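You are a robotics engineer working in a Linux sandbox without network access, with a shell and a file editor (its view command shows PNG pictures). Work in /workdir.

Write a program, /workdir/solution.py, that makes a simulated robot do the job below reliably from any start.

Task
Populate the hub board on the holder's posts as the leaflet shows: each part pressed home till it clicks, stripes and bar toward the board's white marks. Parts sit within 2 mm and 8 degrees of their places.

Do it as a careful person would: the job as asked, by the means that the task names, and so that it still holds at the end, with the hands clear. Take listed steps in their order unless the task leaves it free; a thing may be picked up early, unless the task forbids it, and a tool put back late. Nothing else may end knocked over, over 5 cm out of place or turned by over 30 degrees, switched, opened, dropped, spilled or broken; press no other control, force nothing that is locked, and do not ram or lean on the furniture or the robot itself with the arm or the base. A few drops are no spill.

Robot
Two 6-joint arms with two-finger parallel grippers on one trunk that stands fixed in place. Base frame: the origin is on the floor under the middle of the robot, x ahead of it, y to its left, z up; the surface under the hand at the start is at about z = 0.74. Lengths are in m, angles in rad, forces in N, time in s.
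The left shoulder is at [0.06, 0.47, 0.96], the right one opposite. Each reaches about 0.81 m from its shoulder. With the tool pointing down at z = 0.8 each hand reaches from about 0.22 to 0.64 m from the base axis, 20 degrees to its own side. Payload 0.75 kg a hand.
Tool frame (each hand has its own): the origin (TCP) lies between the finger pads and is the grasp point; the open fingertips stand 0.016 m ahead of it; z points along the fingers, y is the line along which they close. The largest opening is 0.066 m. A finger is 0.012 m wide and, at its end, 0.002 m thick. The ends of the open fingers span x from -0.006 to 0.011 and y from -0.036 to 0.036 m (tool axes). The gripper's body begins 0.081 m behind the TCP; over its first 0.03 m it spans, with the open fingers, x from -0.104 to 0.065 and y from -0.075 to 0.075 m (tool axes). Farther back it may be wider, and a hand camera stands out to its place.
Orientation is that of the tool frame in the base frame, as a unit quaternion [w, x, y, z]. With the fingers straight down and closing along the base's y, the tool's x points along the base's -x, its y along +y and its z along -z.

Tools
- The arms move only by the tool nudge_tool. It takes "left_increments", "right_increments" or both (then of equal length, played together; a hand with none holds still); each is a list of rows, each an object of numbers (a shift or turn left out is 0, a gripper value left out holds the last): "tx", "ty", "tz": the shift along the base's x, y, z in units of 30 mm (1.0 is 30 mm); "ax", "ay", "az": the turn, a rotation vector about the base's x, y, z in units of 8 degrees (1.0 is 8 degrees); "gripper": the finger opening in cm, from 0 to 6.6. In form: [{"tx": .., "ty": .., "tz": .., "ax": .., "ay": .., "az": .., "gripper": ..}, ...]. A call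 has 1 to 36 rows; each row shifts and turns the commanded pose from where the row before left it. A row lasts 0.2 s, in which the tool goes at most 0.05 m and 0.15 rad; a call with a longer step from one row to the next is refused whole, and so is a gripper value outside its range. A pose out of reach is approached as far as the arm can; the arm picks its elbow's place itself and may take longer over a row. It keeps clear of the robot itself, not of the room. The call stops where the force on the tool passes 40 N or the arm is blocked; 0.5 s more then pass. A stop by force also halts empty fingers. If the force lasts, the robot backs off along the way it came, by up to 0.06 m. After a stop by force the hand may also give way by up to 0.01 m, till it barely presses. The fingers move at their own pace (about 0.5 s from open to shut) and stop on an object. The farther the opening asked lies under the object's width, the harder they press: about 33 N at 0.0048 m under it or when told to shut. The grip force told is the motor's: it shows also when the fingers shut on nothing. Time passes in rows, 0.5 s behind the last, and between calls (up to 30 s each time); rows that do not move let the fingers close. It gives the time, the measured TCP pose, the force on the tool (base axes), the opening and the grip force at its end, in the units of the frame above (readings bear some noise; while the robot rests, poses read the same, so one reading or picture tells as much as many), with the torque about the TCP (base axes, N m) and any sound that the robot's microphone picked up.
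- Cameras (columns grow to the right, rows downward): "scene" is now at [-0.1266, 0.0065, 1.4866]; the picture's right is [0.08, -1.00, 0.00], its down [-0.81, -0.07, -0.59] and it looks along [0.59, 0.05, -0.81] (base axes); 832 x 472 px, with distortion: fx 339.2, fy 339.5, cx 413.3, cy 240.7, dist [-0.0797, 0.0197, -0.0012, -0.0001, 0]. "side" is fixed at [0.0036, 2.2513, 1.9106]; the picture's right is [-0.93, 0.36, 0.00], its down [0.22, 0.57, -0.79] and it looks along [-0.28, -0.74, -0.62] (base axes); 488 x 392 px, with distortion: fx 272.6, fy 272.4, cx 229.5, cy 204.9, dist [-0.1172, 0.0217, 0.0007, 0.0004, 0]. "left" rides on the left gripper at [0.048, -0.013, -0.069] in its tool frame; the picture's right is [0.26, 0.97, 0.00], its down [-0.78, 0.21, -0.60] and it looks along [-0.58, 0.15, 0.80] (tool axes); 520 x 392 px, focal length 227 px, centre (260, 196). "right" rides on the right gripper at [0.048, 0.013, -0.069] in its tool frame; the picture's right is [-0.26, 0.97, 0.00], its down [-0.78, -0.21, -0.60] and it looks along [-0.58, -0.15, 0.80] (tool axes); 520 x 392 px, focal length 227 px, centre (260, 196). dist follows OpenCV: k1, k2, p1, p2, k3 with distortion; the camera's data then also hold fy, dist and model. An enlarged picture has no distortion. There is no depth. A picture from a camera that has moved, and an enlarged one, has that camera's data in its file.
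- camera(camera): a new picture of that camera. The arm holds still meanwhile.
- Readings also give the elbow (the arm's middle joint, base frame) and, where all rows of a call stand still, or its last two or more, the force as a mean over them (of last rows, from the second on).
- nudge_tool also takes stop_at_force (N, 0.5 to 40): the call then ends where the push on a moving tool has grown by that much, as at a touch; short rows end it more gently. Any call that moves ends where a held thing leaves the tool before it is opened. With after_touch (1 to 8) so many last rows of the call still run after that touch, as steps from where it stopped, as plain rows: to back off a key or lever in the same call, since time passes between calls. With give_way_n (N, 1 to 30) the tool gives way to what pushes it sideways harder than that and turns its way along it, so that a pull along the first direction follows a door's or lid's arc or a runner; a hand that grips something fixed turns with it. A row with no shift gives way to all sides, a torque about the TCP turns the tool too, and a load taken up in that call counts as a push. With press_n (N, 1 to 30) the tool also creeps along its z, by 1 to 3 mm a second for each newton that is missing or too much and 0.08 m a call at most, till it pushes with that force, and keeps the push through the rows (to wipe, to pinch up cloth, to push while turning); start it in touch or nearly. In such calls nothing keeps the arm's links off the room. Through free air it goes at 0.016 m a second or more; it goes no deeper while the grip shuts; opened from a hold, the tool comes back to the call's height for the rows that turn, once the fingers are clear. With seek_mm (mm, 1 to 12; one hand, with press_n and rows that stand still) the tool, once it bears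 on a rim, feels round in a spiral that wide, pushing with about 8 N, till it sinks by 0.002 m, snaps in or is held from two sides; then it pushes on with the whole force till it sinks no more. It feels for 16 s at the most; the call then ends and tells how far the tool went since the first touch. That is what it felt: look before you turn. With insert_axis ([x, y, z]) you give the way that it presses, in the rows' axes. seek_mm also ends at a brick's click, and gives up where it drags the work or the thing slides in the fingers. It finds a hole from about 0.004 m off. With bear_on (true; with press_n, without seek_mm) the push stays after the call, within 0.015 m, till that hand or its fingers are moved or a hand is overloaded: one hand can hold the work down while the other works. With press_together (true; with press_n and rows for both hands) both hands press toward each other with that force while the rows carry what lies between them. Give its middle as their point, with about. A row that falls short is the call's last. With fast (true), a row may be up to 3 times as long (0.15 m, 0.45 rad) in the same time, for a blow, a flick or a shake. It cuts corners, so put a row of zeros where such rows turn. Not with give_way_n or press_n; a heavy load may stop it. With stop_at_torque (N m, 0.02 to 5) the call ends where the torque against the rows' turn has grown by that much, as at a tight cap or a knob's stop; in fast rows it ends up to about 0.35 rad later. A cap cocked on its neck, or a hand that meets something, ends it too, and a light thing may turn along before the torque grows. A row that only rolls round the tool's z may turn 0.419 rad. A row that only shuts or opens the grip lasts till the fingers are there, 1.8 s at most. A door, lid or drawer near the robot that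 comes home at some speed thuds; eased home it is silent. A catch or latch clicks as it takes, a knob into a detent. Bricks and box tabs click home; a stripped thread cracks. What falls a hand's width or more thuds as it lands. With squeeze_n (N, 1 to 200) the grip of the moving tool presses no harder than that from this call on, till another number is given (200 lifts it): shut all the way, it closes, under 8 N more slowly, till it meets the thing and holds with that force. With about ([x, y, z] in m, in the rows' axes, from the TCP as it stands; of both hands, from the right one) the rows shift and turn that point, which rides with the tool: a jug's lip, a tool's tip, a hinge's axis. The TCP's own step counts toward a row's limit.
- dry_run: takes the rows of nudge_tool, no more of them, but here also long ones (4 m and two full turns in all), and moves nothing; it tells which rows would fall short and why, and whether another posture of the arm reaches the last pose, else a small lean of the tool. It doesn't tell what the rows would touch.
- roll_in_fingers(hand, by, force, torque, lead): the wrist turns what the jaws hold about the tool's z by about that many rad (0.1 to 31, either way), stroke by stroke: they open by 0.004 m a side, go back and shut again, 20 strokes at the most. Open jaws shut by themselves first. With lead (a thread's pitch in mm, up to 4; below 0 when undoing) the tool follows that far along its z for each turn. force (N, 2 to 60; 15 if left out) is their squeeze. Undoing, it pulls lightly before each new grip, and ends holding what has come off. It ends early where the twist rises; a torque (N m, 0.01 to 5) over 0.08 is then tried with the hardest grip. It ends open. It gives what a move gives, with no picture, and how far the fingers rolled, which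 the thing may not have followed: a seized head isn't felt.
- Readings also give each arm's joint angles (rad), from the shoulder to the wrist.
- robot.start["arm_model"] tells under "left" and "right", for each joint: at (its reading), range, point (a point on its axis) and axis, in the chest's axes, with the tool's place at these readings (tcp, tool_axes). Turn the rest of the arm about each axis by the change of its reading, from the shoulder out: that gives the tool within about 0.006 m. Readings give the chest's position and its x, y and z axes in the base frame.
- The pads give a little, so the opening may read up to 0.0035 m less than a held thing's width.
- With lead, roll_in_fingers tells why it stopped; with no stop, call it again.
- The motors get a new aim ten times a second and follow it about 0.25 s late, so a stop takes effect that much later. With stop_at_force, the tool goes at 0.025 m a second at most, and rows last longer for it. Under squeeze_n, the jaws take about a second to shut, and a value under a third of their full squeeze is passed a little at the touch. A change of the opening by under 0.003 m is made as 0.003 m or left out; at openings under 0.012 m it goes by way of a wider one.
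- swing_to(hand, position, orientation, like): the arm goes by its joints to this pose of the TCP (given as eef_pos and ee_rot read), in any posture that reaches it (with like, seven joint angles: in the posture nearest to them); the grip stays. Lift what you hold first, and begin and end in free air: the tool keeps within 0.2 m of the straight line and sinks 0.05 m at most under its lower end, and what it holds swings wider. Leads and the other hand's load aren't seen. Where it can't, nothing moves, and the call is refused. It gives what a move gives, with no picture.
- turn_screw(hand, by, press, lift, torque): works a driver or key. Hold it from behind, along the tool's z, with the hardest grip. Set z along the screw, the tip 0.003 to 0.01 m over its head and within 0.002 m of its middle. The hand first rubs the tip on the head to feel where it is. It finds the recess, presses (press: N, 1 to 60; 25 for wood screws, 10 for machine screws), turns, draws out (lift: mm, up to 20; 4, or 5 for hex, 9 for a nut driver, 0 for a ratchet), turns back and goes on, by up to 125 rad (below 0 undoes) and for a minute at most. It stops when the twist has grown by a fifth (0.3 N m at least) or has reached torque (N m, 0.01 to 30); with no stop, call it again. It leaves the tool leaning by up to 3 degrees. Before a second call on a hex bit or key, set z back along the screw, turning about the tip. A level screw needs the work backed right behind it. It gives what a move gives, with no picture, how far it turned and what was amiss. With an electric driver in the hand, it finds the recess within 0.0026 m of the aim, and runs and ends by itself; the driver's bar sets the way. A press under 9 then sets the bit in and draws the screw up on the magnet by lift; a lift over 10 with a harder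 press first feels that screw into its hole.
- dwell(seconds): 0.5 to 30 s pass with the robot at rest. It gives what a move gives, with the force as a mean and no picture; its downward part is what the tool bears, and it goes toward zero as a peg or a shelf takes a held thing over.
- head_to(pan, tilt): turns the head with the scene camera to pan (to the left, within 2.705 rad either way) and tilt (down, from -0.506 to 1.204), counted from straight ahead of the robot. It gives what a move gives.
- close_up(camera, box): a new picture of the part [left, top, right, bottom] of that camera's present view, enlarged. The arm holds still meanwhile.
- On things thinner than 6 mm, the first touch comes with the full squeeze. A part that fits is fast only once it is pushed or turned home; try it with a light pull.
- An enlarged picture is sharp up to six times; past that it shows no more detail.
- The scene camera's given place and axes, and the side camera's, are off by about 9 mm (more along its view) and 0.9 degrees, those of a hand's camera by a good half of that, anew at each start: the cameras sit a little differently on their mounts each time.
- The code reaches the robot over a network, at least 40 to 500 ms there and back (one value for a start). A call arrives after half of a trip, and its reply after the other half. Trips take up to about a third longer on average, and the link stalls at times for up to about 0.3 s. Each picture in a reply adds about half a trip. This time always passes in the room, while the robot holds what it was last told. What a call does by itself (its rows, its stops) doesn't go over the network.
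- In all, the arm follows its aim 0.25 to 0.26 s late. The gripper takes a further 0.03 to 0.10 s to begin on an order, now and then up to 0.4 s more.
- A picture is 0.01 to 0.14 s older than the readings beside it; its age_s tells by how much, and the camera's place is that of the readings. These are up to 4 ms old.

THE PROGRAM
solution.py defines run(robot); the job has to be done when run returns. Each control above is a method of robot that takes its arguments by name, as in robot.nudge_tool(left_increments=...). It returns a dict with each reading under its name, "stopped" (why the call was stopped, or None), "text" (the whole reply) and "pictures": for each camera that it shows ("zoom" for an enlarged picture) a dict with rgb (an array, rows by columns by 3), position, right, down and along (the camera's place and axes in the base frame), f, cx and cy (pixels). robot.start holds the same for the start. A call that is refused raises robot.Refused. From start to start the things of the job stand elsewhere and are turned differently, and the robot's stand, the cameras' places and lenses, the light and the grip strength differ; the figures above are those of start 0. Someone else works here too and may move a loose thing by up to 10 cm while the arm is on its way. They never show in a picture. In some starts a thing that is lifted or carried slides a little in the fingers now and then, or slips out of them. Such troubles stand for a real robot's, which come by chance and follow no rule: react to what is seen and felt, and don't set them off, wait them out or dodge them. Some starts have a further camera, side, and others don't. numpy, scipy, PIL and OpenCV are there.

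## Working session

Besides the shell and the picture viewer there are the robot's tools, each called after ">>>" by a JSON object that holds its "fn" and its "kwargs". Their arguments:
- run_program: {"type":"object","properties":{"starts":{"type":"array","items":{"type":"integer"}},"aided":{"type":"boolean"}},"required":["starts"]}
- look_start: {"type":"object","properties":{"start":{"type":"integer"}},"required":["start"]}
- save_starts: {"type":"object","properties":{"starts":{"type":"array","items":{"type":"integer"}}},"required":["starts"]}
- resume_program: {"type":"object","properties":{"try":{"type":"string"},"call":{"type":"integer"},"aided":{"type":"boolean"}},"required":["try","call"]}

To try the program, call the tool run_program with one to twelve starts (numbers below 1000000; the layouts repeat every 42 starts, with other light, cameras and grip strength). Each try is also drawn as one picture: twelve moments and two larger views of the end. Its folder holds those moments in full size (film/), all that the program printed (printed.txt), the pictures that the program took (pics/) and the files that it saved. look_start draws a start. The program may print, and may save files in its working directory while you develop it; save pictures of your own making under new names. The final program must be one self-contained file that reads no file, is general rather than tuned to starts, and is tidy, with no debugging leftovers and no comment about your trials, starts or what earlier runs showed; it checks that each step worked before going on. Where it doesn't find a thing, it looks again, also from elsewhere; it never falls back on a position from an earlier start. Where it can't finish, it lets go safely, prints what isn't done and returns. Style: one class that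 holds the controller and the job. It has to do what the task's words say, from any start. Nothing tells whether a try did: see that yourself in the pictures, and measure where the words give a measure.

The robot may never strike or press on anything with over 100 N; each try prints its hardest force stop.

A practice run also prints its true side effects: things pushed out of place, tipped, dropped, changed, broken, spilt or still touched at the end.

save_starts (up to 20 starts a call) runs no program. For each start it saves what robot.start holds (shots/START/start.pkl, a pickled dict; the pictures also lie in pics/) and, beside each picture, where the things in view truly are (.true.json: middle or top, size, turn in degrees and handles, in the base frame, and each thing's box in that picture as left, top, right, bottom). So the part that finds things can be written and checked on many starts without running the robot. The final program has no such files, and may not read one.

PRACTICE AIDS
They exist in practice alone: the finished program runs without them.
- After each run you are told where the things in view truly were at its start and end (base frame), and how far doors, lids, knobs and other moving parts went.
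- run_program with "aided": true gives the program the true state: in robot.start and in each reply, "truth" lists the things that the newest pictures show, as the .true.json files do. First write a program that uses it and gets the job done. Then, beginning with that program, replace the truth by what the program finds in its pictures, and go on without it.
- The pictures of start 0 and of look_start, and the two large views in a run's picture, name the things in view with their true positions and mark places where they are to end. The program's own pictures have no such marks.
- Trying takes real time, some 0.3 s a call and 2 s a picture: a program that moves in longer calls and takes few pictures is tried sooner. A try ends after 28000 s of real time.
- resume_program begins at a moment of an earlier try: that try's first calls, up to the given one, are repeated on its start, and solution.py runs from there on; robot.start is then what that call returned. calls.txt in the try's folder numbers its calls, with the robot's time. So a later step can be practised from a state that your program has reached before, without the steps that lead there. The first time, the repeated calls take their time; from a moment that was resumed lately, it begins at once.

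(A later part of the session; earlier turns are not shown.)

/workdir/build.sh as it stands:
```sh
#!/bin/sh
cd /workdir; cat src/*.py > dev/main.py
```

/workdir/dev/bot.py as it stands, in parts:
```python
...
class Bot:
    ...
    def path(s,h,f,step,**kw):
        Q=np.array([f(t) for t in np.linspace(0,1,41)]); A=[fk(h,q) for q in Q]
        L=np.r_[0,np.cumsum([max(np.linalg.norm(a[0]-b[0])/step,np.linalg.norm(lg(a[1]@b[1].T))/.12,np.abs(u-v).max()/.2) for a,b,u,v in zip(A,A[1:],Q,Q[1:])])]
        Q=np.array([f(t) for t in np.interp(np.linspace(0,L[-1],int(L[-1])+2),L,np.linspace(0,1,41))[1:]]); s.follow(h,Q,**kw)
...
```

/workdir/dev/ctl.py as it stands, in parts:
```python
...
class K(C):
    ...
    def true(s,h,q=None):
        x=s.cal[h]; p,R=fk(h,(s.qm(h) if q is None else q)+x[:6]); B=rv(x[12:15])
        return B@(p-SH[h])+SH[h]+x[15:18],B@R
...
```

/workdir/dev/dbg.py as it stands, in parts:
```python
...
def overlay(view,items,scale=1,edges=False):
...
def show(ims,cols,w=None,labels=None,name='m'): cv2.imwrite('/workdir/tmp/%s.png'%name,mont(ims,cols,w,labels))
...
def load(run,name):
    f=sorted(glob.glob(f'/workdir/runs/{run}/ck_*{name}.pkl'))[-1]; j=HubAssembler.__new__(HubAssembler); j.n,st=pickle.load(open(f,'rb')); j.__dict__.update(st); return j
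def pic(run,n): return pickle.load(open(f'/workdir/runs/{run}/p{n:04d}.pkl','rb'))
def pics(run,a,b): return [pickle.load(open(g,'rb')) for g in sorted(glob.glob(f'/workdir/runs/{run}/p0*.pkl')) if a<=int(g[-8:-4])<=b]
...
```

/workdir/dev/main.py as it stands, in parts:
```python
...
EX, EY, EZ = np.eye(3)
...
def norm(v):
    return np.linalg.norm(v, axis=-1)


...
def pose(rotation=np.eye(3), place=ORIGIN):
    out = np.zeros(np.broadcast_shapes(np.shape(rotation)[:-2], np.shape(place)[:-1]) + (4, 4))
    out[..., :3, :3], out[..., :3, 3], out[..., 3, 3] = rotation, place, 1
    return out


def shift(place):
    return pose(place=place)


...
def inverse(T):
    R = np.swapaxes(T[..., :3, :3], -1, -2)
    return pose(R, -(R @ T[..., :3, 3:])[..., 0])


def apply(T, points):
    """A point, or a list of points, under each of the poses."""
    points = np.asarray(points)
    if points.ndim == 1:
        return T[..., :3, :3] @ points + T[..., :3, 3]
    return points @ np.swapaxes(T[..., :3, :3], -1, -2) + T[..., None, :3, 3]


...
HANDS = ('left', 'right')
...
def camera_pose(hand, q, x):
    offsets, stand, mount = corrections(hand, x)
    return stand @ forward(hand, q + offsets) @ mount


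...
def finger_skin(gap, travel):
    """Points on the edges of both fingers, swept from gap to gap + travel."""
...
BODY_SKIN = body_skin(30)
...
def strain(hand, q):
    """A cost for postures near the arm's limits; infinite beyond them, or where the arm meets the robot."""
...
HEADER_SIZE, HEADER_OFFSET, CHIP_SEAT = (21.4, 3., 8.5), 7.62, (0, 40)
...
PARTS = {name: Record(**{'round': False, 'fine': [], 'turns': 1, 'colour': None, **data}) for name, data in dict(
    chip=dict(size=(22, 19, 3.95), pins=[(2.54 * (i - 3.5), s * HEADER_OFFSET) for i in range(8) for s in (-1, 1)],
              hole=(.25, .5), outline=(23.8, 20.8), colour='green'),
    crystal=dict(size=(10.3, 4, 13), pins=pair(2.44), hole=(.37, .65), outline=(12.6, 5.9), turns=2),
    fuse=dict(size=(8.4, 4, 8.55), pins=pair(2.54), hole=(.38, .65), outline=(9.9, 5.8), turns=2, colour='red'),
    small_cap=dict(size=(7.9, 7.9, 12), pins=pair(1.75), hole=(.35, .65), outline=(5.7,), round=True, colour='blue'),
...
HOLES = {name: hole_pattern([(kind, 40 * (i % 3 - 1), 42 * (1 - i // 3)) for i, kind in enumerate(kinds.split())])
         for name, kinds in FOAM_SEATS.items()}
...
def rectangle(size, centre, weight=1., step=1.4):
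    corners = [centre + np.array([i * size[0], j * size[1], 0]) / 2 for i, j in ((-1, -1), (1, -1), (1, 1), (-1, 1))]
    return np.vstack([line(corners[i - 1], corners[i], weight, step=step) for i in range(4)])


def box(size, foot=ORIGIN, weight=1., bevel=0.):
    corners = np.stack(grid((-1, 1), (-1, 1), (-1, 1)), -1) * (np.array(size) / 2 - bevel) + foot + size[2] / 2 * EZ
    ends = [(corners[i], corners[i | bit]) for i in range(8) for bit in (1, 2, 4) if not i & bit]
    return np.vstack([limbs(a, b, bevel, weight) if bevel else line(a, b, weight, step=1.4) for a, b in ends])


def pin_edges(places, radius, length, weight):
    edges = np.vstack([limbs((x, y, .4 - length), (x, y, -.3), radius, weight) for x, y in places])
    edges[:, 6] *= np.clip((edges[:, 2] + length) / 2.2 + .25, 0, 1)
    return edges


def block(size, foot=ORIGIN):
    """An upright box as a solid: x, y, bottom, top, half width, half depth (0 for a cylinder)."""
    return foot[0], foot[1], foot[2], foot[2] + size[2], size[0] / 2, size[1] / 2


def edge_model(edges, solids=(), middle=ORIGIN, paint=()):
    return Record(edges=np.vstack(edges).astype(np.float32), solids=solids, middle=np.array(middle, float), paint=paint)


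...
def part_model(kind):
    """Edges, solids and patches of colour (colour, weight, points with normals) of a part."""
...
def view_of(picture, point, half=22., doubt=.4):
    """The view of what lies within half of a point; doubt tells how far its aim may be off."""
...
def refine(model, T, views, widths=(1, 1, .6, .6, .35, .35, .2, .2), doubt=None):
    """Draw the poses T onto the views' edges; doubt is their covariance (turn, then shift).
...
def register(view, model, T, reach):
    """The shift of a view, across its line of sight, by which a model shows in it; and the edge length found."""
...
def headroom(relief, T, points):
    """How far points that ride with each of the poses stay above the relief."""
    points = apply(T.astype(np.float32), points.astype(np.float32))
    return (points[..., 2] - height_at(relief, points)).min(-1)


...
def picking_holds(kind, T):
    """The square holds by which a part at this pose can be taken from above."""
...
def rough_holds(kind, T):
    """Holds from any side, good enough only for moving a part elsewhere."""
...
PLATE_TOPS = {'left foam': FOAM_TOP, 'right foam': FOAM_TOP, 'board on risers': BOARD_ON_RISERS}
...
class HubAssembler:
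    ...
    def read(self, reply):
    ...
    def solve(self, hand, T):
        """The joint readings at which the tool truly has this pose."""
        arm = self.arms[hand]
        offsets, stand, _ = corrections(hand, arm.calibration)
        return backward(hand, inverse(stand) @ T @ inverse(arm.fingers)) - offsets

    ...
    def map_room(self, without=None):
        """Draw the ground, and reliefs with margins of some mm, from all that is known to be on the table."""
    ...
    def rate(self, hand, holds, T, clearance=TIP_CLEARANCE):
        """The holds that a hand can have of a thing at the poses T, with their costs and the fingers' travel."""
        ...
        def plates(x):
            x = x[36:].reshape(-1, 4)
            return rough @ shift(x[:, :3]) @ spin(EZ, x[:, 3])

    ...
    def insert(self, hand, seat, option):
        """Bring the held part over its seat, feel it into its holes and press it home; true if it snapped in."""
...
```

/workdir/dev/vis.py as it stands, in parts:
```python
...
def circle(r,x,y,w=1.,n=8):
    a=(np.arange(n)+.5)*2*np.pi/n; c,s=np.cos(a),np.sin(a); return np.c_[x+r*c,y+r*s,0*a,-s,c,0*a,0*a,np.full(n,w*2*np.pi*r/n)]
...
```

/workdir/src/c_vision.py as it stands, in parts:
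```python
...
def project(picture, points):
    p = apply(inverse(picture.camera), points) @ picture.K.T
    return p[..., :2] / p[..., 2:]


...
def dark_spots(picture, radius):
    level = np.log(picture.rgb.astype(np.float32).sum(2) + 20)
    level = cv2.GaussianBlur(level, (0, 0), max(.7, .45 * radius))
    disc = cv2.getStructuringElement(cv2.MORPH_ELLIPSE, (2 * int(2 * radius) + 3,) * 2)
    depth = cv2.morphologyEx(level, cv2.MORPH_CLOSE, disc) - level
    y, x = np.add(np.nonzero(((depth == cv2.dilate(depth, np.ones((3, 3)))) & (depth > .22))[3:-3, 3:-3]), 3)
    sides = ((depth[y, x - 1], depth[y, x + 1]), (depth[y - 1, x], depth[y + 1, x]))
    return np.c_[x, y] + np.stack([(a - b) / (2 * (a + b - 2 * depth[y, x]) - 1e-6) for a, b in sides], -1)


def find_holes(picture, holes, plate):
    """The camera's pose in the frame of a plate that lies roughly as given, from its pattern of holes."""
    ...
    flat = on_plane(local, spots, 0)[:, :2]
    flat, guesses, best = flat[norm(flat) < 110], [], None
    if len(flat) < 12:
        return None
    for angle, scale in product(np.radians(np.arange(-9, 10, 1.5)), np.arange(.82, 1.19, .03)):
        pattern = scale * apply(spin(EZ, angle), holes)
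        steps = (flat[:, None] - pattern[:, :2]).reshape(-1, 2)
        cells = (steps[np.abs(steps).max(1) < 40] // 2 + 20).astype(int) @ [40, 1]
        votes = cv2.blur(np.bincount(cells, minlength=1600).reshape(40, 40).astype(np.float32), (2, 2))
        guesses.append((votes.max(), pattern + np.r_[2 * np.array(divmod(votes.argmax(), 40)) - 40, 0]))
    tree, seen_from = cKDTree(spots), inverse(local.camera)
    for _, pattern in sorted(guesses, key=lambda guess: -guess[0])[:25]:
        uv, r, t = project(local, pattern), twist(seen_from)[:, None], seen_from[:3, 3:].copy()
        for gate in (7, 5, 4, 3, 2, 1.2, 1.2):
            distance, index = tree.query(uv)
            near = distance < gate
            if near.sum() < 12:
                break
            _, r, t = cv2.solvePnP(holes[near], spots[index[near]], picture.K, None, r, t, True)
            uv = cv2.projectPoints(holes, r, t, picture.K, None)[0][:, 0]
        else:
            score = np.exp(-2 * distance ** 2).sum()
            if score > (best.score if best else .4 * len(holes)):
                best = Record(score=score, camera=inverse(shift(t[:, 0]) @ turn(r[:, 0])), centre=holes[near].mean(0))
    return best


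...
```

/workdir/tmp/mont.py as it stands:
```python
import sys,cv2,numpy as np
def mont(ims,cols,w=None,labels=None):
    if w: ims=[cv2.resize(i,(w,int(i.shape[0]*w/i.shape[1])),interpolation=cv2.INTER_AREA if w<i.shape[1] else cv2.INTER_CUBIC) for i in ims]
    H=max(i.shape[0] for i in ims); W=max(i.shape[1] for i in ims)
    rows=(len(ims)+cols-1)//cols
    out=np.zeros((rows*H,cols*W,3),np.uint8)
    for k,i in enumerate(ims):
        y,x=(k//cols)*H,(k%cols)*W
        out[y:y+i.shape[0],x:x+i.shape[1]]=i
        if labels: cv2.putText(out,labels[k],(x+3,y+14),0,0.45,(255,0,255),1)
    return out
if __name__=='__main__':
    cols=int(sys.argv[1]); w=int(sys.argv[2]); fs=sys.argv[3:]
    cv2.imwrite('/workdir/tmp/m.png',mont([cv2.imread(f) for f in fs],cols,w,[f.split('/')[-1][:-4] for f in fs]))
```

```bash
cd /workdir; cut -c1-220 runs/037_start0/log.txt | head -70; echo; head -30 runs/037_start7/log.txt | cut -c1-200; ls runs/037_start0 | grep -v '^p0'
```

```text
34 t78 fingers left [-0.09 -0.18 -0.  ] [0. 0. 0.] [np.float64(0.81), np.float64(0.77)]
64 t159 fingers right [-0.17  0.25 -0.04] [-0.  0. -0.] [np.float64(0.78), np.float64(0.61)]
64 t159 CK cal real 104
71 t172 examine [341.  31. 754.] ('fuse', array([343.3,  29.8, 752. ]), array([0., 1., 0.])) fuse:49/0.74 crystal:14/0.43 jack:7/0.35
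74 t179 examine [320.  -7. 754.] ('usb', array([319.6,  -7.8, 753.1]), array([-0.,  1., -0.])) usb:81/0.81 host:23/0.44 large_cap:22/0.34
77 t185 examine [324. -54. 754.] ('large_cap', array([326.4, -54.4, 755.9]), array([ 0.98, -0.18,  0.  ])) large_cap:85/0.73 jack:12/0.32 crystal:6/0.34
80 t193 examine [319. -88. 754.] ('crystal', array([321.7, -85.2, 752. ]), array([ 0.,  1., -0.])) crystal:35/0.69 large_cap:9/0.21 jack:4/0.39
83 t200 examine [ 325. -126.  754.] ('small_cap', array([ 327.6, -124. ,  753.7]), array([0.99, 0.17, 0.  ])) small_cap:63/0.75 large_cap:14/0.24 crystal:10/0.39
87 t211 examine [ 256. -170.  744.] ('chip', array([ 257.9, -168. ,  744.5]), array([ 0.,  0., -1.])) chip:108/0.74 large_cap:43/0.47 usb:28/0.47
91 t222 examine [ 443. -241.  744.] ('fuse', array([ 443.5, -235.3,  744.2]), array([ 1., -0.,  0.])) fuse:44/0.70 large_cap:13/0.28 jack:12/0.30
95 t231 examine [ 518. -254.  744.] ('small_cap', array([ 518.8, -251.2,  743.7]), array([1., 0., 0.])) small_cap:51/0.72 crystal:14/0.43 large_cap:7/0.19
99 t241 examine [ 548. -165.  754.] ('coil', array([ 547.9, -164.5,  756. ]), array([ 0.99, -0.12, -0.  ])) coil:77/0.81 large_cap:33/0.36 jack:21/0.42
103 t251 examine [ 536. -107.  754.] ('small_cap', array([ 535.5, -106.9,  753.7]), array([ 0.99, -0.16, -0.  ])) small_cap:67/0.76 crystal:18/0.50 large_cap:14/0.31
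107 t261 examine [ 478. -141.  754.] ('usb', array([ 476.6, -136.1,  753.1]), array([-0.,  1., -0.])) usb:72/0.80 host:21/0.44 large_cap:15/0.29
111 t271 examine [364.  73. 754.] ('jack', array([359. ,  74.7, 754.8]), array([1., 0., 0.])) jack:64/0.76 large_cap:37/0.32 usb:12/0.38
115 t278 examine [304.  67. 754.] ('small_cap', array([309. ,  66.6, 753.7]), array([ 0.99, -0.16,  0.  ])) small_cap:57/0.73 large_cap:21/0.27 jack:6/0.21
119 t286 examine [303. 113. 754.] ('host', array([298. , 112.9, 755.4]), array([ 0.,  1., -0.])) host:74/0.78 large_cap:18/0.32 usb:13/0.39
126 t310 examine [441. 142. 754.] ('fuse', array([441.3, 138.4, 752. ]), array([ 0., -1., -0.])) fuse:48/0.69 fuse:38/0.56 crystal:16/0.46
130 t329 examine [611. 180. 744.] ('fuse', array([610.5, 180.1, 742. ]), array([ 0., -1., -0.])) fuse:49/0.72 crystal:11/0.39 jack:5/0.30
134 t339 examine [315. 211. 754.] ('usb', array([323.6, 209.7, 753.1]), array([ 0.,  1., -0.])) usb:55/0.65 large_cap:15/0.11 jack:8/0.39
138 t350 examine [ 277. -241.  744.] ('usb', array([ 283.9, -235.9,  747.1]), array([ 1., -0., -0.])) usb:54/0.68 large_cap:10/0.29 host:4/0.28
138 t350 Counter()
138 t350 CK survey real 258
140 t355 board ('[517.  141.9 765.6] h-90', array([0., 0.]))
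142 t358 holder [470.8  -8.1 753. ] h-90 0.8699287089964518
144 t365   last fit 0.70
149 t377   settle l 1.3 -3.4,1.8,-6.3 -1.0,0.2,-1.1 0.0,-0.3,-1.5 -0.6,0.6,-0.6
153 t388   settle l 0.9 -0.2,-0.4,0.9 -0.7,-0.7,-0.7 0.4,0.0,1.1 0.1,0.3,0.0
154 t390   closed gap 17.4 for 18.2 err [-0.36  0.57 -0.62] [-0.   -0.01 -0.  ]
158 t401   settle l 1.5 1.4,0.8,-2.7 -0.4,0.2,-0.5
160 t404 board ('[471.8  -7.9 780.3] h-90', array([ 0.01, -0.  ]))
163 t413   settle l 1.5 1.9,-0.7,2.4 -2.5,0.6,-3.1 -0.1,1.0,-0.4
165 t414 board ('[471.  -35.3 779.2] h-90', array([0., 0.]))
167 t420   settle l 0.8 0.6,0.8,-0.8 -0.3,0.3,-0.4
173 t433 board ('[470.6  17.2 767.8] h-90', array([-0.22,  0.  ]))
175 t436 holder [471.   -7.7 753. ] h-90 0.7245587918452215
177 t441   last fit 0.70
186 t464   settle l 1.3 -2.7,2.7,-7.7 -1.0,0.8,-2.1 -1.3,2.0,-4.6 1.0,-1.1,1.8 0.6,-0.5,1.4 0.1,-0.0,1.5 -0.4,-0.1,2.0 0.6,-0.5,0.3
187 t467   settle l 0.9 -0.1,0.2,-0.6
188 t468   closed gap 17.4 for 18.2 err [ 0.78 -0.05  0.68] [-0.01 -0.01  0.  ]
192 t478   settle l 1.5 -0.9,0.4,-2.2 0.3,-0.0,0.1
193 t478 board ('[471.7  -8.6 780.1] h-90', array([-0., -0.]))
195 t484   settle l 1.5 -0.5,-0.8,-1.0 0.4,-0.6,1.1
196 t484 board ('[471.2  -8.8 781.4] h-90', array([0.  , 0.01]))
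200 t495   settle l 0.8 0.3,-0.7,1.1 -0.8,0.1,-1.4 0.3,0.1,-1.1 -0.6,-0.2,0.1
205 t506 board ('[470.7  -7.2 768.5] h-90', array([-0., -0.]))
206 t506 holder [471.   -7.5 753. ] h-90 0.9450564394855296
206 t506 CK board real 386
206 t506 TROUBLE no chip is within reach
206 t506 CK chip real 387
206 t506 TROUBLE no chip is within reach
206 t506 CK chip real 387
206 t506 TROUBLE no chip is within reach
206 t506 CK chip real 387
206 t506 TROUBLE no chip is within reach
206 t506 CK chip real 388
206 t506 TROUBLE no chip is within reach
206 t506 CK chip real 389
206 t506 TROUBLE no chip is within reach
206 t506 CK chip real 389

37 t83 fingers left [-0.47 -0.31 -0.18] [ 0.01  0.   -0.  ] [np.float64(0.76), np.float64(0.75)]
46 t116 Traceback (most recent call last):
  File "solution.py", line 6, in run
    j.calibrate(); j.checkpoint('cal')
    ~~~~~~~~~~~^^
  File "/workdir/dev/main.py", line 1408, in calibrate
    self.sight_plates(hand, sights)
    ~~~~~~~~~~~~~~~~~^^^^^^^^^^^^^^
  File "/workdir/dev/main.py", line 1440, in sight_plates
    self.travel(hand, q, 66)
    ~~~~~~~~~~~^^^^^^^^^^^^^
  File "/workdir/dev/main.py", line 1238, in travel
    self.follow(hand, legs, gap=gap)
    ~~~~~~~~~~~^^^^^^^^^^^^^^^^^^^^^
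  File "/workdir/dev/main.py", line 1161, in follow
    self.send(hand, aims, gap)
    ~~~~~~~~~^^^^^^^^^^^^^^^^^
  File "/workdir/dev/wrap.py", line 32, in send
    try: super().send(hand,aims,gap,rest)
         ~~~~~~~~~~~~^^^^^^^^^^^^^^^^^^^^
  File "/workdir/dev/main.py", line 1148, in send
    self.read(self.robot.nudge_tool(**{f'{hand}_increments': rows[first:first + 36]}))
              ~~~~~~~~~~~~~~~~~~~~~^^^^^^^^^^^^^^^^^^^^^^^^^^^^^^^^^^^^^^^^^^^^^^^^^^
  File "/workdir/dev/wrap.py", line 10, in g
    r=f(**kw); s.n+=1; s.last=r; return r
           ~~~~~~~~~~~~^^
calls.txt
ck_0064_cal.pkl
ck_0138_survey.pkl
ck_0206_board.pkl
ck_0206_chip.pkl
f0034_fing.jpg
f0064_fing.jpg
f0071_ex.jpg
f0074_ex.jpg
f0077_ex.jpg
f0080_ex.jpg
f0083_ex.jpg
f0087_ex.jpg
f0091_ex.jpg
f0095_ex.jpg
f0099_ex.jpg
f0103_ex.jpg
f0107_ex.jpg
f0111_ex.jpg
f0115_ex.jpg
f0119_ex.jpg
f0126_ex.jpg
f0130_ex.jpg
f0134_ex.jpg
f0138_ex.jpg
f0142_holder.jpg
f0144_close.jpg
f0175_holder.jpg
f0177_close.jpg
f0206_holder.jpg
film
film.png
log.txt
moves.pkl
pics
printed.txt
solution.py
```

```bash
cd /workdir; cat > tmp/a.py <<'E'
import sys; sys.path.insert(0,'/workdir/dev')
from dbg import *
R='037_start0'
ims=[pic(R,n).rgb[...,::-1] for n in (160,165,173,193,196,205)]
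show(ims,3,480)
E
python tmp/a.py; ls runs/037_start0/p0*.pkl | tail -22 | xargs -n1 basename | tr '\n' ' '
```

```text
p0119.pkl p0122.pkl p0124.pkl p0126.pkl p0128.pkl p0130.pkl p0132.pkl p0134.pkl p0136.pkl p0138.pkl p0140.pkl p0142.pkl p0144.pkl p0160.pkl p0165.pkl p0173.pkl p0175.pkl p0177.pkl p0193.pkl p0196.pkl p0205.pkl p0206.pkl 
```

View /workdir/tmp/m.png

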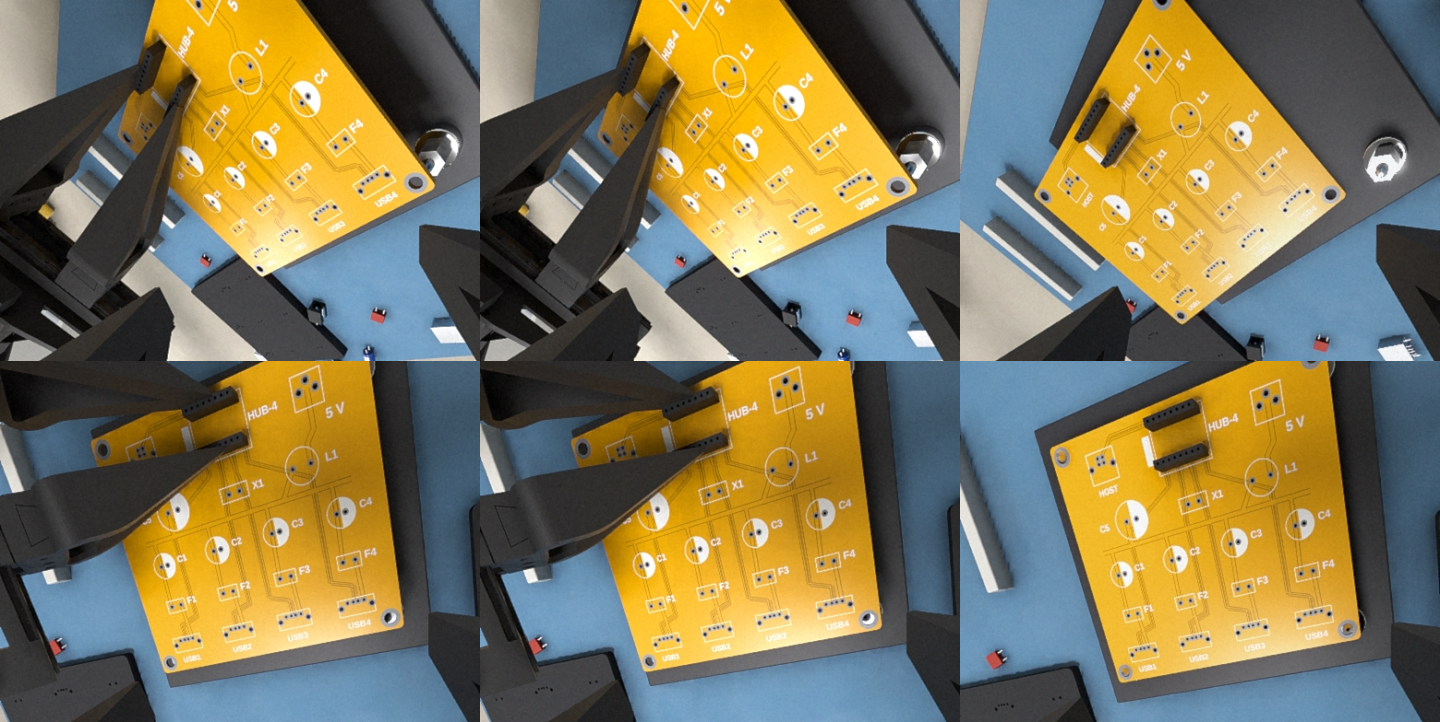

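```bash
cd /workdir; python - <<'E'
import re
p='src/c_vision.py'; s=open(p).read()
old=s[s.index("        votes = cv2.blur(np.bincount(cells"):s.index("    tree, seen_from = cKDTree(spots)")]
new='''        votes = cv2.blur(np.bincount(cells, minlength=1600).reshape(40, 40).astype(np.float32), (2, 2))
        peaks = (votes * (votes == cv2.dilate(votes, np.ones((9, 9))))).ravel()
        guesses += [(peaks[i], pattern + np.r_[2 * np.array(divmod(i, 40)) - 40, 0]) for i in np.argsort(-peaks)[:3]]
'''
s=s.replace(old,new).replace("key=lambda guess: -guess[0])[:25]","key=lambda guess: -guess[0])[:60]")
open(p,'w').write(s)
E
./build.sh; cat > tmp/a.py <<'E'
import sys; sys.path.insert(0,'/workdir/dev')
from dbg import *
R='037_start0'; j=load(R,'board'); B=shift(12*EZ)@j.plates['board']
ims=[]
for n in (160,165,193,196,205):
    p=pic(R,n); t=time.time(); f=find_holes(p,HOLES['board'],B); T=p.camera@inverse(f.camera); print(n,f.score,T[:3,3],len(HOLES['board']),time.time()-t)
    im=p.rgb[...,::-1].copy(); local=Record(camera=inverse(B)@p.camera,K=p.K)
    for s in dark_spots(p,.7*p.K[0,0]/inverse(local.camera)[2,3]): cv2.circle(im,tuple(s.round().astype(int)),3,(255,0,0))
    for s in project(p,apply(T,HOLES['board'])): cv2.circle(im,tuple(s.round().astype(int)),1,(0,255,0),-1)
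    ims.append(im)
show(ims[:2],2)
E
python tmp/a.py
```

```text
160 47.22557518680571 [471.79  -7.87 780.28] 55 0.42375755310058594
165 46.80865169669143 [471.13  -7.29 779.17] 55 0.391643762588501
193 51.81462583433169 [471.67  -8.56 780.13] 55 0.42856407165527344
196 50.738861680303 [471.15  -8.76 781.4 ] 55 0.45266294479370117
205 53.29007613279432 [470.67  -7.23 768.5 ] 55 0.4609863758087158
```

View /workdir/tmp/m.png

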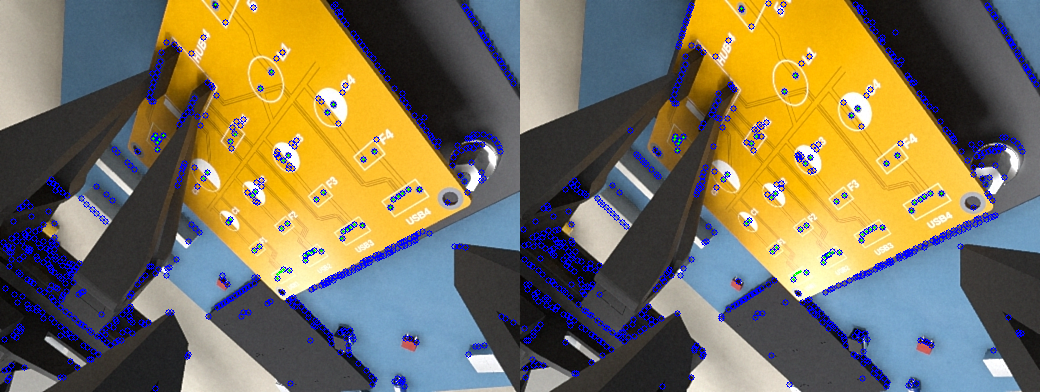

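```bash
cd /workdir; python - <<'E'
p='src/c_vision.py'; s=open(p).read()
old=s[s.index("    y, x = np.add(np.nonzero(((depth =="):s.index("    sides = ((depth[y, x - 1]")]
new='''    floor = np.maximum(3 * cv2.blur(depth, (int(16 * radius) + 1,) * 2), .22)
    y, x = np.add(np.nonzero(((depth == cv2.dilate(depth, np.ones((3, 3)))) & (depth > floor))[3:-3, 3:-3]), 3)
'''
s=s.replace(old,new)
open(p,'w').write(s)
E
cat > tmp/a.py <<'E'
import sys; sys.path.insert(0,'/workdir/dev')
from dbg import *
for R in ('037_start0','036_start7','036_start24','036_start31'):
  j=load(R,'cal'); out=''
  for p in pics(R,0,j.n):
    if p.hand=='scene' or p.point is None or p.point[2]>770: continue
    name=min(PLATE_TOPS,key=lambda n:norm(j.plates[n][:3,3]-p.point))
    f=find_holes(p,HOLES[name],j.plates[name])
    if f:
        a=j.arms[p.hand]; T=camera_pose(p.hand,p.q,a.calibration)@inverse(f.camera)
        out+=' %s%.2f/%.1f'%(name[0],f.score/len(HOLES[name]),norm(apply(T,f.centre)-apply(j.plates[name],f.centre)))
    else: out+=' %s-'%name[0]
  print(out)
E
python tmp/a.py; ./build.sh; python tmp/a.py
```

```text
 l0.93/0.1 l0.94/0.3 l0.87/0.1 r0.95/0.0 b0.86/0.2 r0.80/0.2 b0.87/0.4 b0.98/0.1 r0.84/0.2 r0.84/0.2 l0.91/0.1 l0.92/0.2 r0.94/0.1 r0.77/0.3 r0.96/0.3 l0.91/0.3 l0.89/0.3 r0.94/0.2 b0.95/0.1 r0.83/0.2 r0.81/0.1 r0.82/0.2 r0.84/0.4 r0.84/0.3
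 l- b0.94/0.3 b0.88/0.1 b0.90/0.1 r0.68/0.3 b0.91/0.2 b0.91/0.1 b0.84/0.1 b0.90/0.4 b0.91/0.2 b0.93/0.5 b0.86/0.3 b0.87/0.3 r0.72/0.2 b0.90/0.1 l0.91/0.3 l- r0.92/0.2 r0.69/0.8 b0.90/0.2 r0.93/0.3 r0.75/0.6 b0.92/0.2 b0.92/0.2 l0.85/0.3 l0.85/0.1 r0.69/0.2 b0.86/0.1
 l- b- r0.66/0.3 r0.59/1.6 l- b0.89/0.4 r0.69/1.0 r0.78/0.6 r0.70/0.4 r0.69/0.3 r0.67/1.2 r0.80/0.5 r0.82/0.7 r0.80/0.6 r0.81/0.3 r0.92/0.3 r0.75/0.5 r0.96/0.5 l0.67/0.3 r0.92/0.5 l0.75/0.3 r0.94/0.6 r0.86/0.1 r0.80/0.3 r0.83/0.4 r0.77/0.1 b0.88/0.2
 l0.95/0.2 l- r0.81/0.7 b0.91/0.2 b0.92/0.2 b0.95/0.1 r0.80/0.4 b0.79/0.1 b0.95/0.3 b0.96/0.1 r0.86/0.2 r0.82/0.3 r0.83/0.2 r0.92/0.2 r0.96/0.3 l0.90/0.3 r0.98/0.2 r- r0.89/0.3 r0.87/0.3 r0.90/0.5 r0.90/0.3 l0.87/0.1 l0.85/0.3 l0.94/0.2 l0.94/0.2
 l0.93/0.1 l0.94/0.3 l0.87/0.1 r0.95/0.0 b0.86/0.2 r0.80/0.2 b0.87/0.4 b0.98/0.1 r0.84/0.2 r0.84/0.2 l0.91/0.1 l0.92/0.2 r0.94/0.1 r0.77/0.3 r0.96/0.3 l0.91/0.3 l0.89/0.3 r0.94/0.2 b0.95/0.1 r0.83/0.2 r0.81/0.1 r0.82/0.2 r0.84/0.4 r0.84/0.3
 l0.72/0.8 b0.94/0.3 b0.88/0.1 b0.90/0.1 r0.68/0.3 b0.91/0.2 b0.91/0.1 b0.84/0.1 b0.90/0.4 b0.91/0.2 b0.93/0.5 b0.86/0.3 b0.87/0.3 r0.72/0.2 b0.90/0.1 l0.91/0.3 l- r0.92/0.2 r0.69/0.8 b0.90/0.2 r0.93/0.3 r0.75/0.6 b0.92/0.2 b0.92/0.2 l0.85/0.3 l0.85/0.1 r0.69/0.2 b0.86/0.1
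 l- b- r0.66/0.3 r0.59/1.6 l- b0.89/0.4 r0.69/1.0 r0.78/0.6 r0.70/0.4 r0.69/0.3 r0.67/1.2 r0.80/0.5 r0.82/0.7 r0.80/0.6 r0.81/0.3 r0.92/0.3 r0.75/0.5 r0.96/0.5 l0.67/0.3 r0.92/0.5 l0.75/0.3 r0.94/0.6 r0.86/0.1 r0.80/0.3 r0.83/0.4 r0.77/0.1 b0.88/0.2
 l0.95/0.2 l- r0.81/0.7 b0.91/0.2 b0.92/0.2 b0.95/0.1 r0.80/0.4 b0.79/0.1 b0.95/0.3 b0.96/0.1 r0.86/0.2 r0.82/0.3 r0.83/0.2 r0.92/0.2 r0.96/0.3 l0.90/0.3 r0.98/0.2 r- r0.89/0.3 r0.87/0.3 r0.90/0.5 r0.90/0.3 l0.87/0.1 l0.85/0.3 l0.94/0.2 l0.94/0.2
```

```bash
cd /workdir; sed -i 's/best.score if best else .4 \* len(holes)/best.score if best else .6 * len(holes)/' src/c_vision.py; ./build.sh; cat > tmp/a.py <<'E'
import sys; sys.path.insert(0,'/workdir/dev')
from dbg import *
j=load('037_start0','board'); part=[p for p in j.loose if p.kind=='chip'][0]; print(part.pose)
j.map_room(part)
for H in (picking_holds('chip',part.pose),rough_holds('chip',part.pose)):
  for h in HANDS:
    T=part.pose@inverse(H.hold); st=strain(h,j.solve(h,T)); r=headroom(j.reliefs[0],T,finger_skin(19,4)); b=headroom(j.reliefs[12],T,BODY_SKIN)
    print(h,len(T),(st<np.inf).sum(),(r>.85).sum(),(b>2).sum(),len(j.rate(h,H,part.pose).cost), r.max())
R=j.reliefs[0]; im=np.clip((R-738)*5,0,255).astype(np.uint8)[::-1,::-1]; cv2.imwrite('tmp/m.png',im)
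E
python tmp/a.py
```

```text
[[   0.21   -0.98   -0.    257.87]
 [  -0.98   -0.21   -0.   -168.01]
 [   0.      0.     -1.    743.95]
 [   0.      0.      0.      1.  ]]
left 16212 0 0 10356 0 0.4625244
right 16212 4896 0 10356 0 0.4625244Traceback (most recent call last):
  File "/workdir/tmp/a.py", line 8, in <module>
    print(h,len(T),(st<np.inf).sum(),(r>.85).sum(),(b>2).sum(),len(j.rate(h,H,part.pose).cost), r.max())
                                                                                                ~~~~~^^
    return umr_maximum(a, axis, None, out, keepdims, initial, where)
ValueError: zero-size array to reduction operation maximum which has no identity
```

View /workdir/runs/037_start0/f0087_ex.jpg

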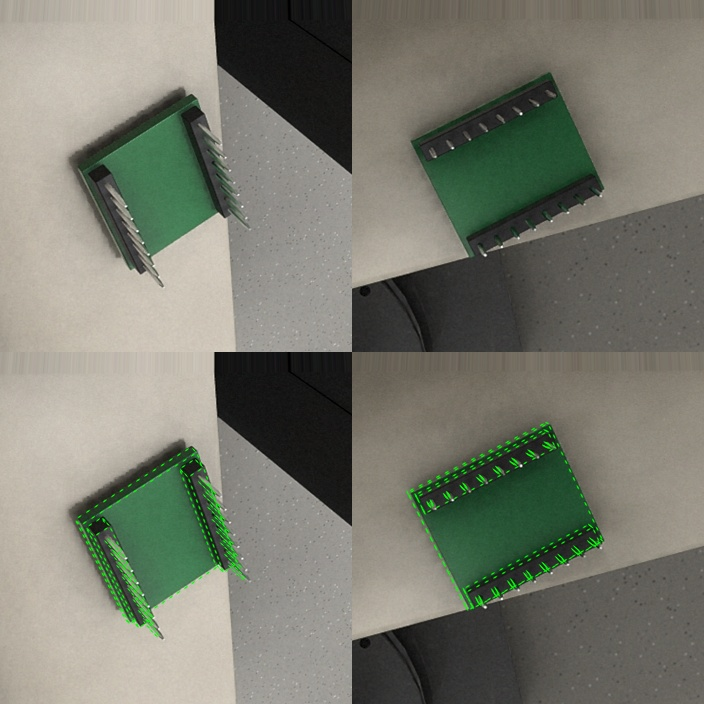

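```bash
cd /workdir; python - <<'E'
import json,glob
seen=0
for s in range(8):
  for f in glob.glob(f'shots/{s}/pics/*scene*.true.json'):
    for t in json.load(open(f))['things']:
        if t['name']=='chip module': print(s,{k:v for k,v in t.items() if k!='box'})
E
grep -h "'chip'" runs/036_start{7,24,31}/log.txt | cut -c1-150
```

```text
0 {'name': 'chip module', 'centre': [0.259, -0.167, 0.746], 'size': [0.022, 0.019, 0.011], 'yaw': 103.0, 'tilt': 180, 'foot_top_z': [0.74, 0.751]}
1 {'name': 'chip module', 'centre': [0.544, -0.083, 0.756], 'size': [0.022, 0.019, 0.011], 'yaw': -106.0, 'tilt': 0, 'foot_top_z': [0.75, 0.761]}
2 {'name': 'chip module', 'centre': [0.484, -0.088, 0.756], 'size': [0.022, 0.019, 0.011], 'yaw': 95.0, 'tilt': 0, 'foot_top_z': [0.75, 0.761]}
3 {'name': 'chip module', 'centre': [0.483, -0.091, 0.756], 'size': [0.022, 0.019, 0.011], 'yaw': 162.0, 'tilt': 0, 'foot_top_z': [0.75, 0.761]}
4 {'name': 'chip module', 'centre': [0.494, -0.13, 0.756], 'size': [0.022, 0.019, 0.011], 'yaw': -40.0, 'tilt': 0, 'foot_top_z': [0.75, 0.761]}
5 {'name': 'chip module', 'centre': [0.476, -0.089, 0.756], 'size': [0.022, 0.019, 0.011], 'yaw': -94.0, 'tilt': 0, 'foot_top_z': [0.75, 0.761]}
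6 {'name': 'chip module', 'centre': [0.301, -0.059, 0.756], 'size': [0.022, 0.019, 0.011], 'yaw': -31.0, 'tilt': 0, 'foot_top_z': [0.75, 0.761]}
7 {'name': 'chip module', 'centre': [0.325, -0.23, 0.756], 'size': [0.022, 0.019, 0.011], 'yaw': -34.0, 'tilt': 0, 'foot_top_z': [0.75, 0.761]}
146 t377 examine [ 333. -233.  754.] ('chip', array([ 322.5, -230.8,  754.5]), array([-0.,  0.,  1.])) chip:115/0.80 chip:39/0.54 large_cap:28/0.34
144 t329 examine [ 373. -149.  754.] ('chip', array([ 375.5, -154.9,  754.5]), array([-0.,  0.,  1.])) chip:107/0.76 large_cap:13/0.29 usb:7/0.32
82 t184 examine [524. -38. 754.] ('chip', array([518.8, -42.1, 754.8]), array([ 0., -0.,  1.])) chip:118/0.74 large_cap:36/0.35 jack:16/0.29
```

```bash
cd /workdir; cat > tmp/a.py <<'E'
import sys; sys.path.insert(0,'/workdir/dev')
from dbg import *
ims=[]
for R,n in (('036_start7',146),('036_start24',144),('036_start31',82)):
    j=load(R,'survey'); part=[p for p in j.loose if p.kind=='chip'][0]
    for p in pics(R,n-3,n)[-2:]:
        v=view_of(p,apply(part.pose,3*EZ),17); ims.append(overlay(v,[(part_model('chip'),part.pose)],1.4))
show(ims,3)
E
python tmp/a.py
```

```text
(no output)
```

View /workdir/tmp/m.png

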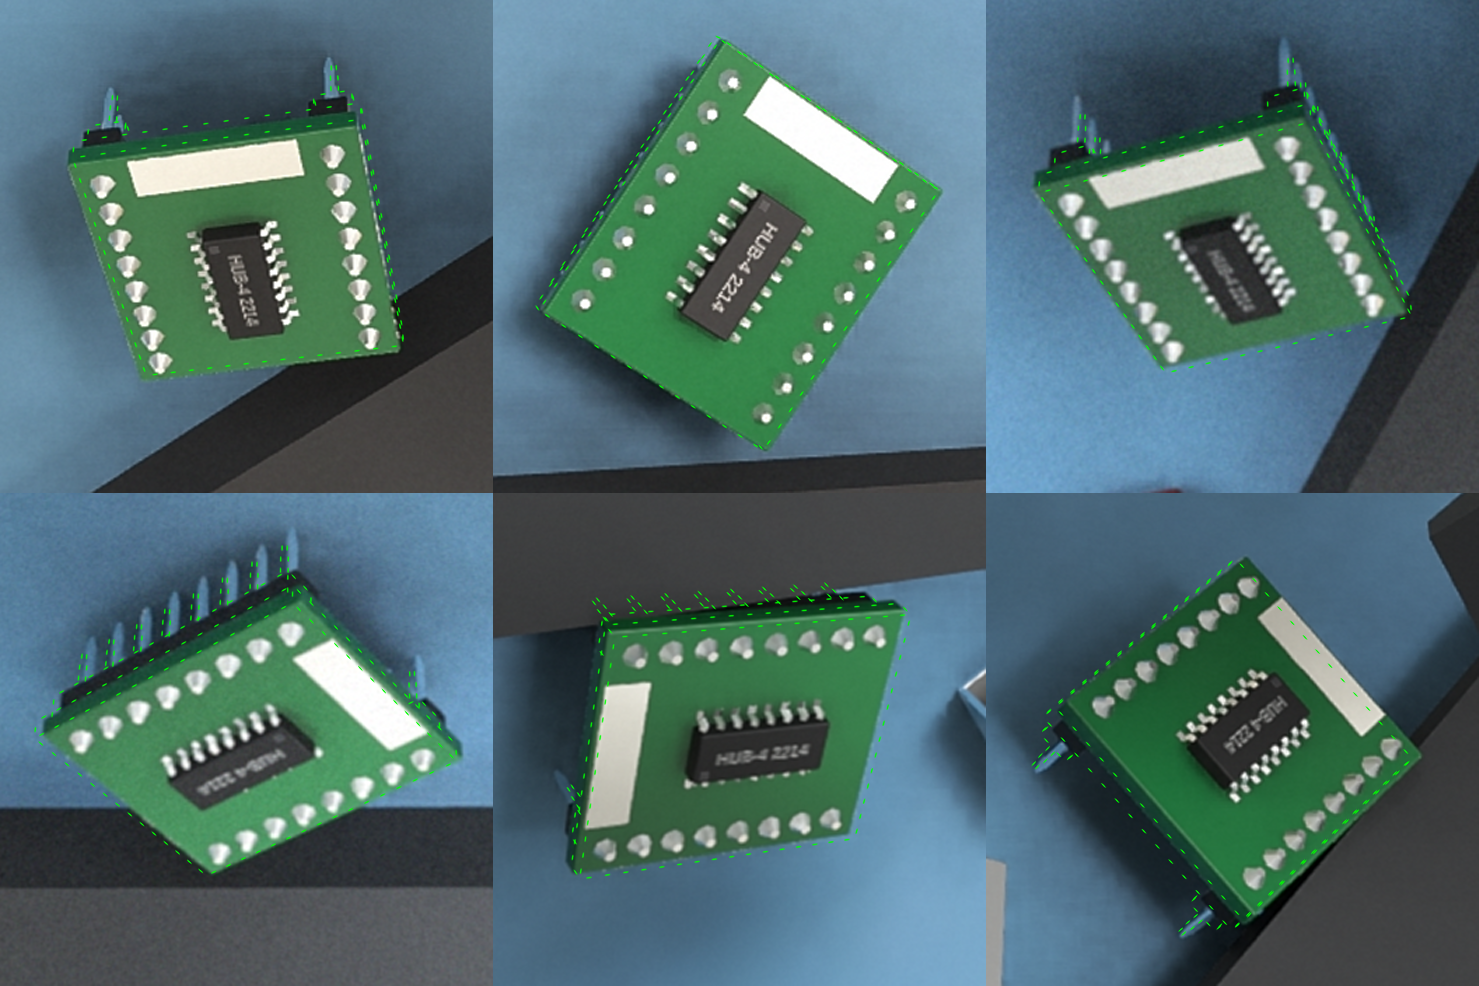

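```bash
cd /workdir; cat > tmp/a.py <<'E'
import sys; sys.path.insert(0,'/workdir/dev')
from dbg import *
D=[]
for R,n in (('036_start7',146),('036_start24',144),('036_start31',82),('037_start0',87)):
    j=load(R,'survey'); part=[p for p in j.loose if p.kind=='chip'][0]
    D.append([part.pose@shift(-.5*EZ if R[2]=='7' else .5*EZ),[view_of(p,apply(part.pose,3*EZ),18,.6) for p in pics(R,n-3,n)[-2:]]])
P=dict(w=22,d=19,t=1.6,sp=2.5,sl=20.3,sw=2.54,pl=5.5,pr=.3,bx=-9,bw=2.8,bl=11,kx=1,kl=10,kw=3.9,kh=1.6)
def model(p):
    p=Record(**p); card=(p.w,p.d,p.t); feet=[s*HEADER_OFFSET*EY for s in(-1,1)]; h=p.sp+p.t
    e=[pin_edges(PARTS['chip'].pins,p.pr,p.pl,.6),box(card,p.sp*EZ),rectangle((p.bw,p.bl),np.array([p.bx,0,h])),rectangle((p.kl,p.kw),np.array([p.kx,0,h+p.kh]))]+[box((p.sl,p.sw,p.sp),f,.6) for f in feet]
    return edge_model(e,[block(card,p.sp*EZ)]+[block((p.sl,p.sw,p.sp),f) for f in feet],2*EZ)
def sc(p,upd=False):
    m=model(p); s=0
    for d in D:
        f=refine(m,d[0][None],d[1],(1,.6,.35,.2,.2,.12) if upd else (.3,.2,.12,.12))[0]; s+=f.score
        if upd: d[0]=f.pose
    return s
for it,step in enumerate((.4,.3,.2,.1,.1)):
    sc(P,True)
    for k in P:
        st=step*(.2 if k=='pr' else 1); c=[(sc({**P,k:P[k]+i*st}),P[k]+i*st) for i in(-2,-1,0,1,2)]; P[k]=max(c)[1]
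    print(round(max(c)[0]),{k:round(v,2) for k,v in P.items()})
print([d[0][2,3] for d in D])
ims=[]
for d in D:
    for v in d[1]:
        o=register(v,model(P),d[0],1.)[0]; ims.append(overlay(v,[(model(P),shift(o)@d[0])],1.1))
show(ims,4)
E
python tmp/a.py
```

```text
380 {'w': 22.0, 'd': 19.0, 't': 1.6, 'sp': 2.5, 'sl': 20.3, 'sw': 2.54, 'pl': 4.7, 'pr': 0.3, 'bx': -9.0, 'bw': 3.2, 'bl': 11.0, 'kx': 1.0, 'kl': 10.0, 'kw': 3.9, 'kh': 1.6}
361 {'w': 22.0, 'd': 19.0, 't': 1.6, 'sp': 2.8, 'sl': 20.3, 'sw': 2.54, 'pl': 4.4, 'pr': 0.36, 'bx': -9.0, 'bw': 3.2, 'bl': 11.3, 'kx': 1.0, 'kl': 10.0, 'kw': 3.9, 'kh': 1.6}
354 {'w': 22.0, 'd': 18.8, 't': 1.6, 'sp': 3.0, 'sl': 19.9, 'sw': 2.34, 'pl': 4.4, 'pr': 0.36, 'bx': -9.0, 'bw': 3.2, 'bl': 11.1, 'kx': 0.8, 'kl': 10.0, 'kw': 3.9, 'kh': 1.6}
392 {'w': 22.0, 'd': 18.8, 't': 1.5, 'sp': 3.0, 'sl': 20.1, 'sw': 2.44, 'pl': 4.6, 'pr': 0.34, 'bx': -9.0, 'bw': 3.3, 'bl': 11.2, 'kx': 0.9, 'kl': 9.8, 'kw': 3.8, 'kh': 1.6}
405 {'w': 22.0, 'd': 18.9, 't': 1.5, 'sp': 3.2, 'sl': 20.3, 'sw': 2.34, 'pl': 4.4, 'pr': 0.34, 'bx': -9.0, 'bw': 3.2, 'bl': 11.2, 'kx': 0.9, 'kl': 9.9, 'kw': 3.8, 'kh': 1.6}
[np.float64(755.4478799754717), np.float64(754.4197550808215), np.float64(752.9816152598027), np.float64(745.7774207849961)]
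```

View /workdir/tmp/m.png

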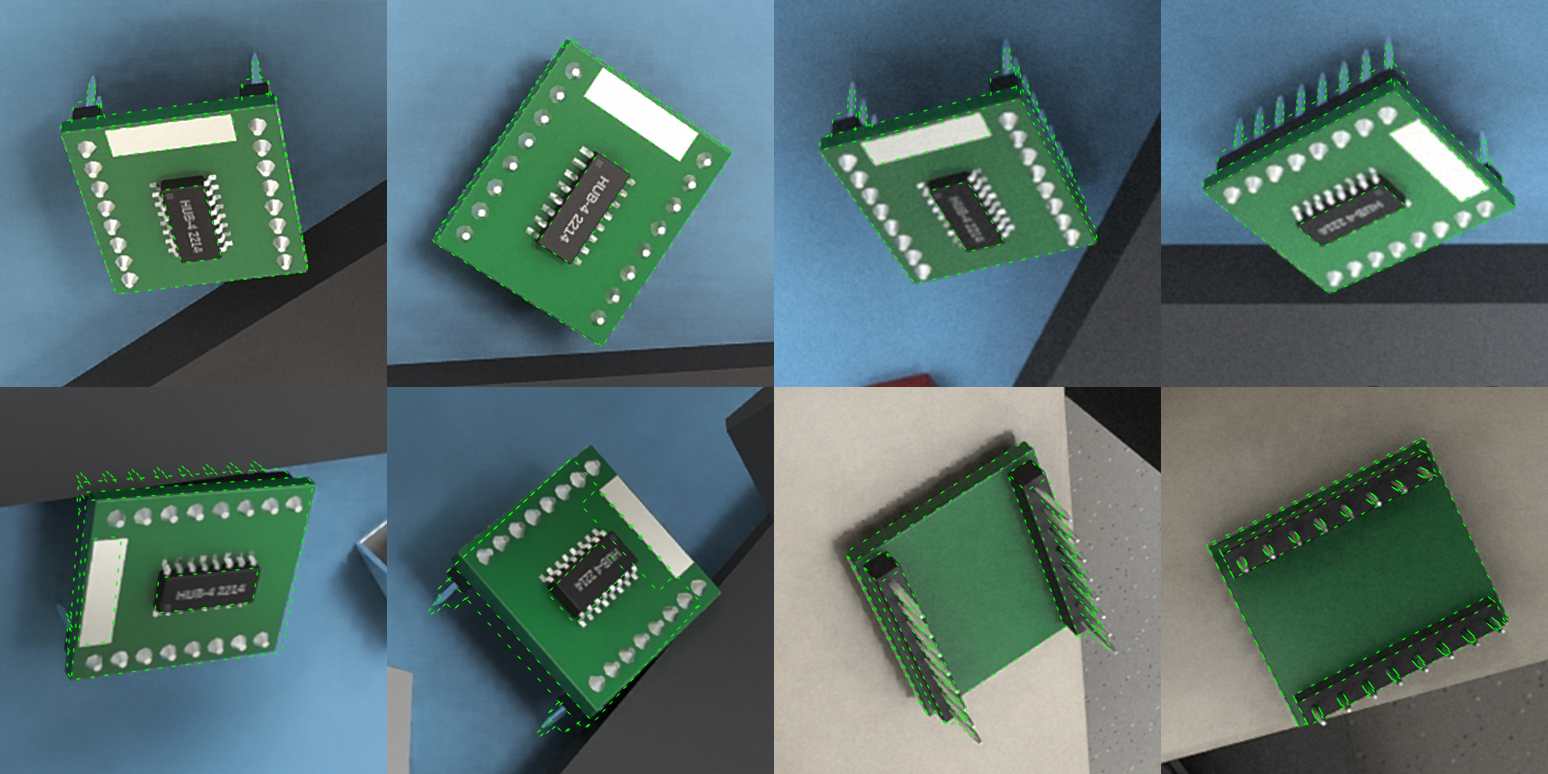

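```bash
cd /workdir; python - <<'E'
s=open('tmp/a.py').read()
s=s[:s.index('for it,step')]+'''
P.update(bw=3.2,bl=11.2,kx=.9,kl=9.9,pl=5.5,pr=.32)
sc(P,True); sc(P,True)
ims=[]
for d,vi,pins in ((D[0],0,((-8.89,7.62),(-8.89,-7.62))),(D[1],0,((-8.89,7.62),(-8.89,-7.62))),(D[1],1,((-8.89,7.62),(-8.89,-7.62))),(D[3],0,((8.89,7.62),(8.89,-7.62),(-8.89,7.62),(-8.89,-7.62)))):
    v=d[1][vi]; T=shift(register(v,model(P),d[0],1.)[0])@d[0]; im=overlay(v,[],4)
    def px(p): q=apply(inverse(v.camera)@T,np.array(p,float)); return (q[:2]/q[2]*v.distance+v.half)/v.pitch*4
    for x,y in pins:
        for z in (0,-4,-5,-6): cv2.circle(im,tuple(px((x,y,z)).round().astype(int)),2,(0,0,255),-1)
    for x,y in pins:
        c=px((x,y,-2)).astype(int); ims.append(cv2.getRectSubPix(im,(300,300),tuple(map(float,c))))
show(ims,5)
'''
open('tmp/b.py','w').write(s)
E
python tmp/b.py
```

```text
(no output)
```

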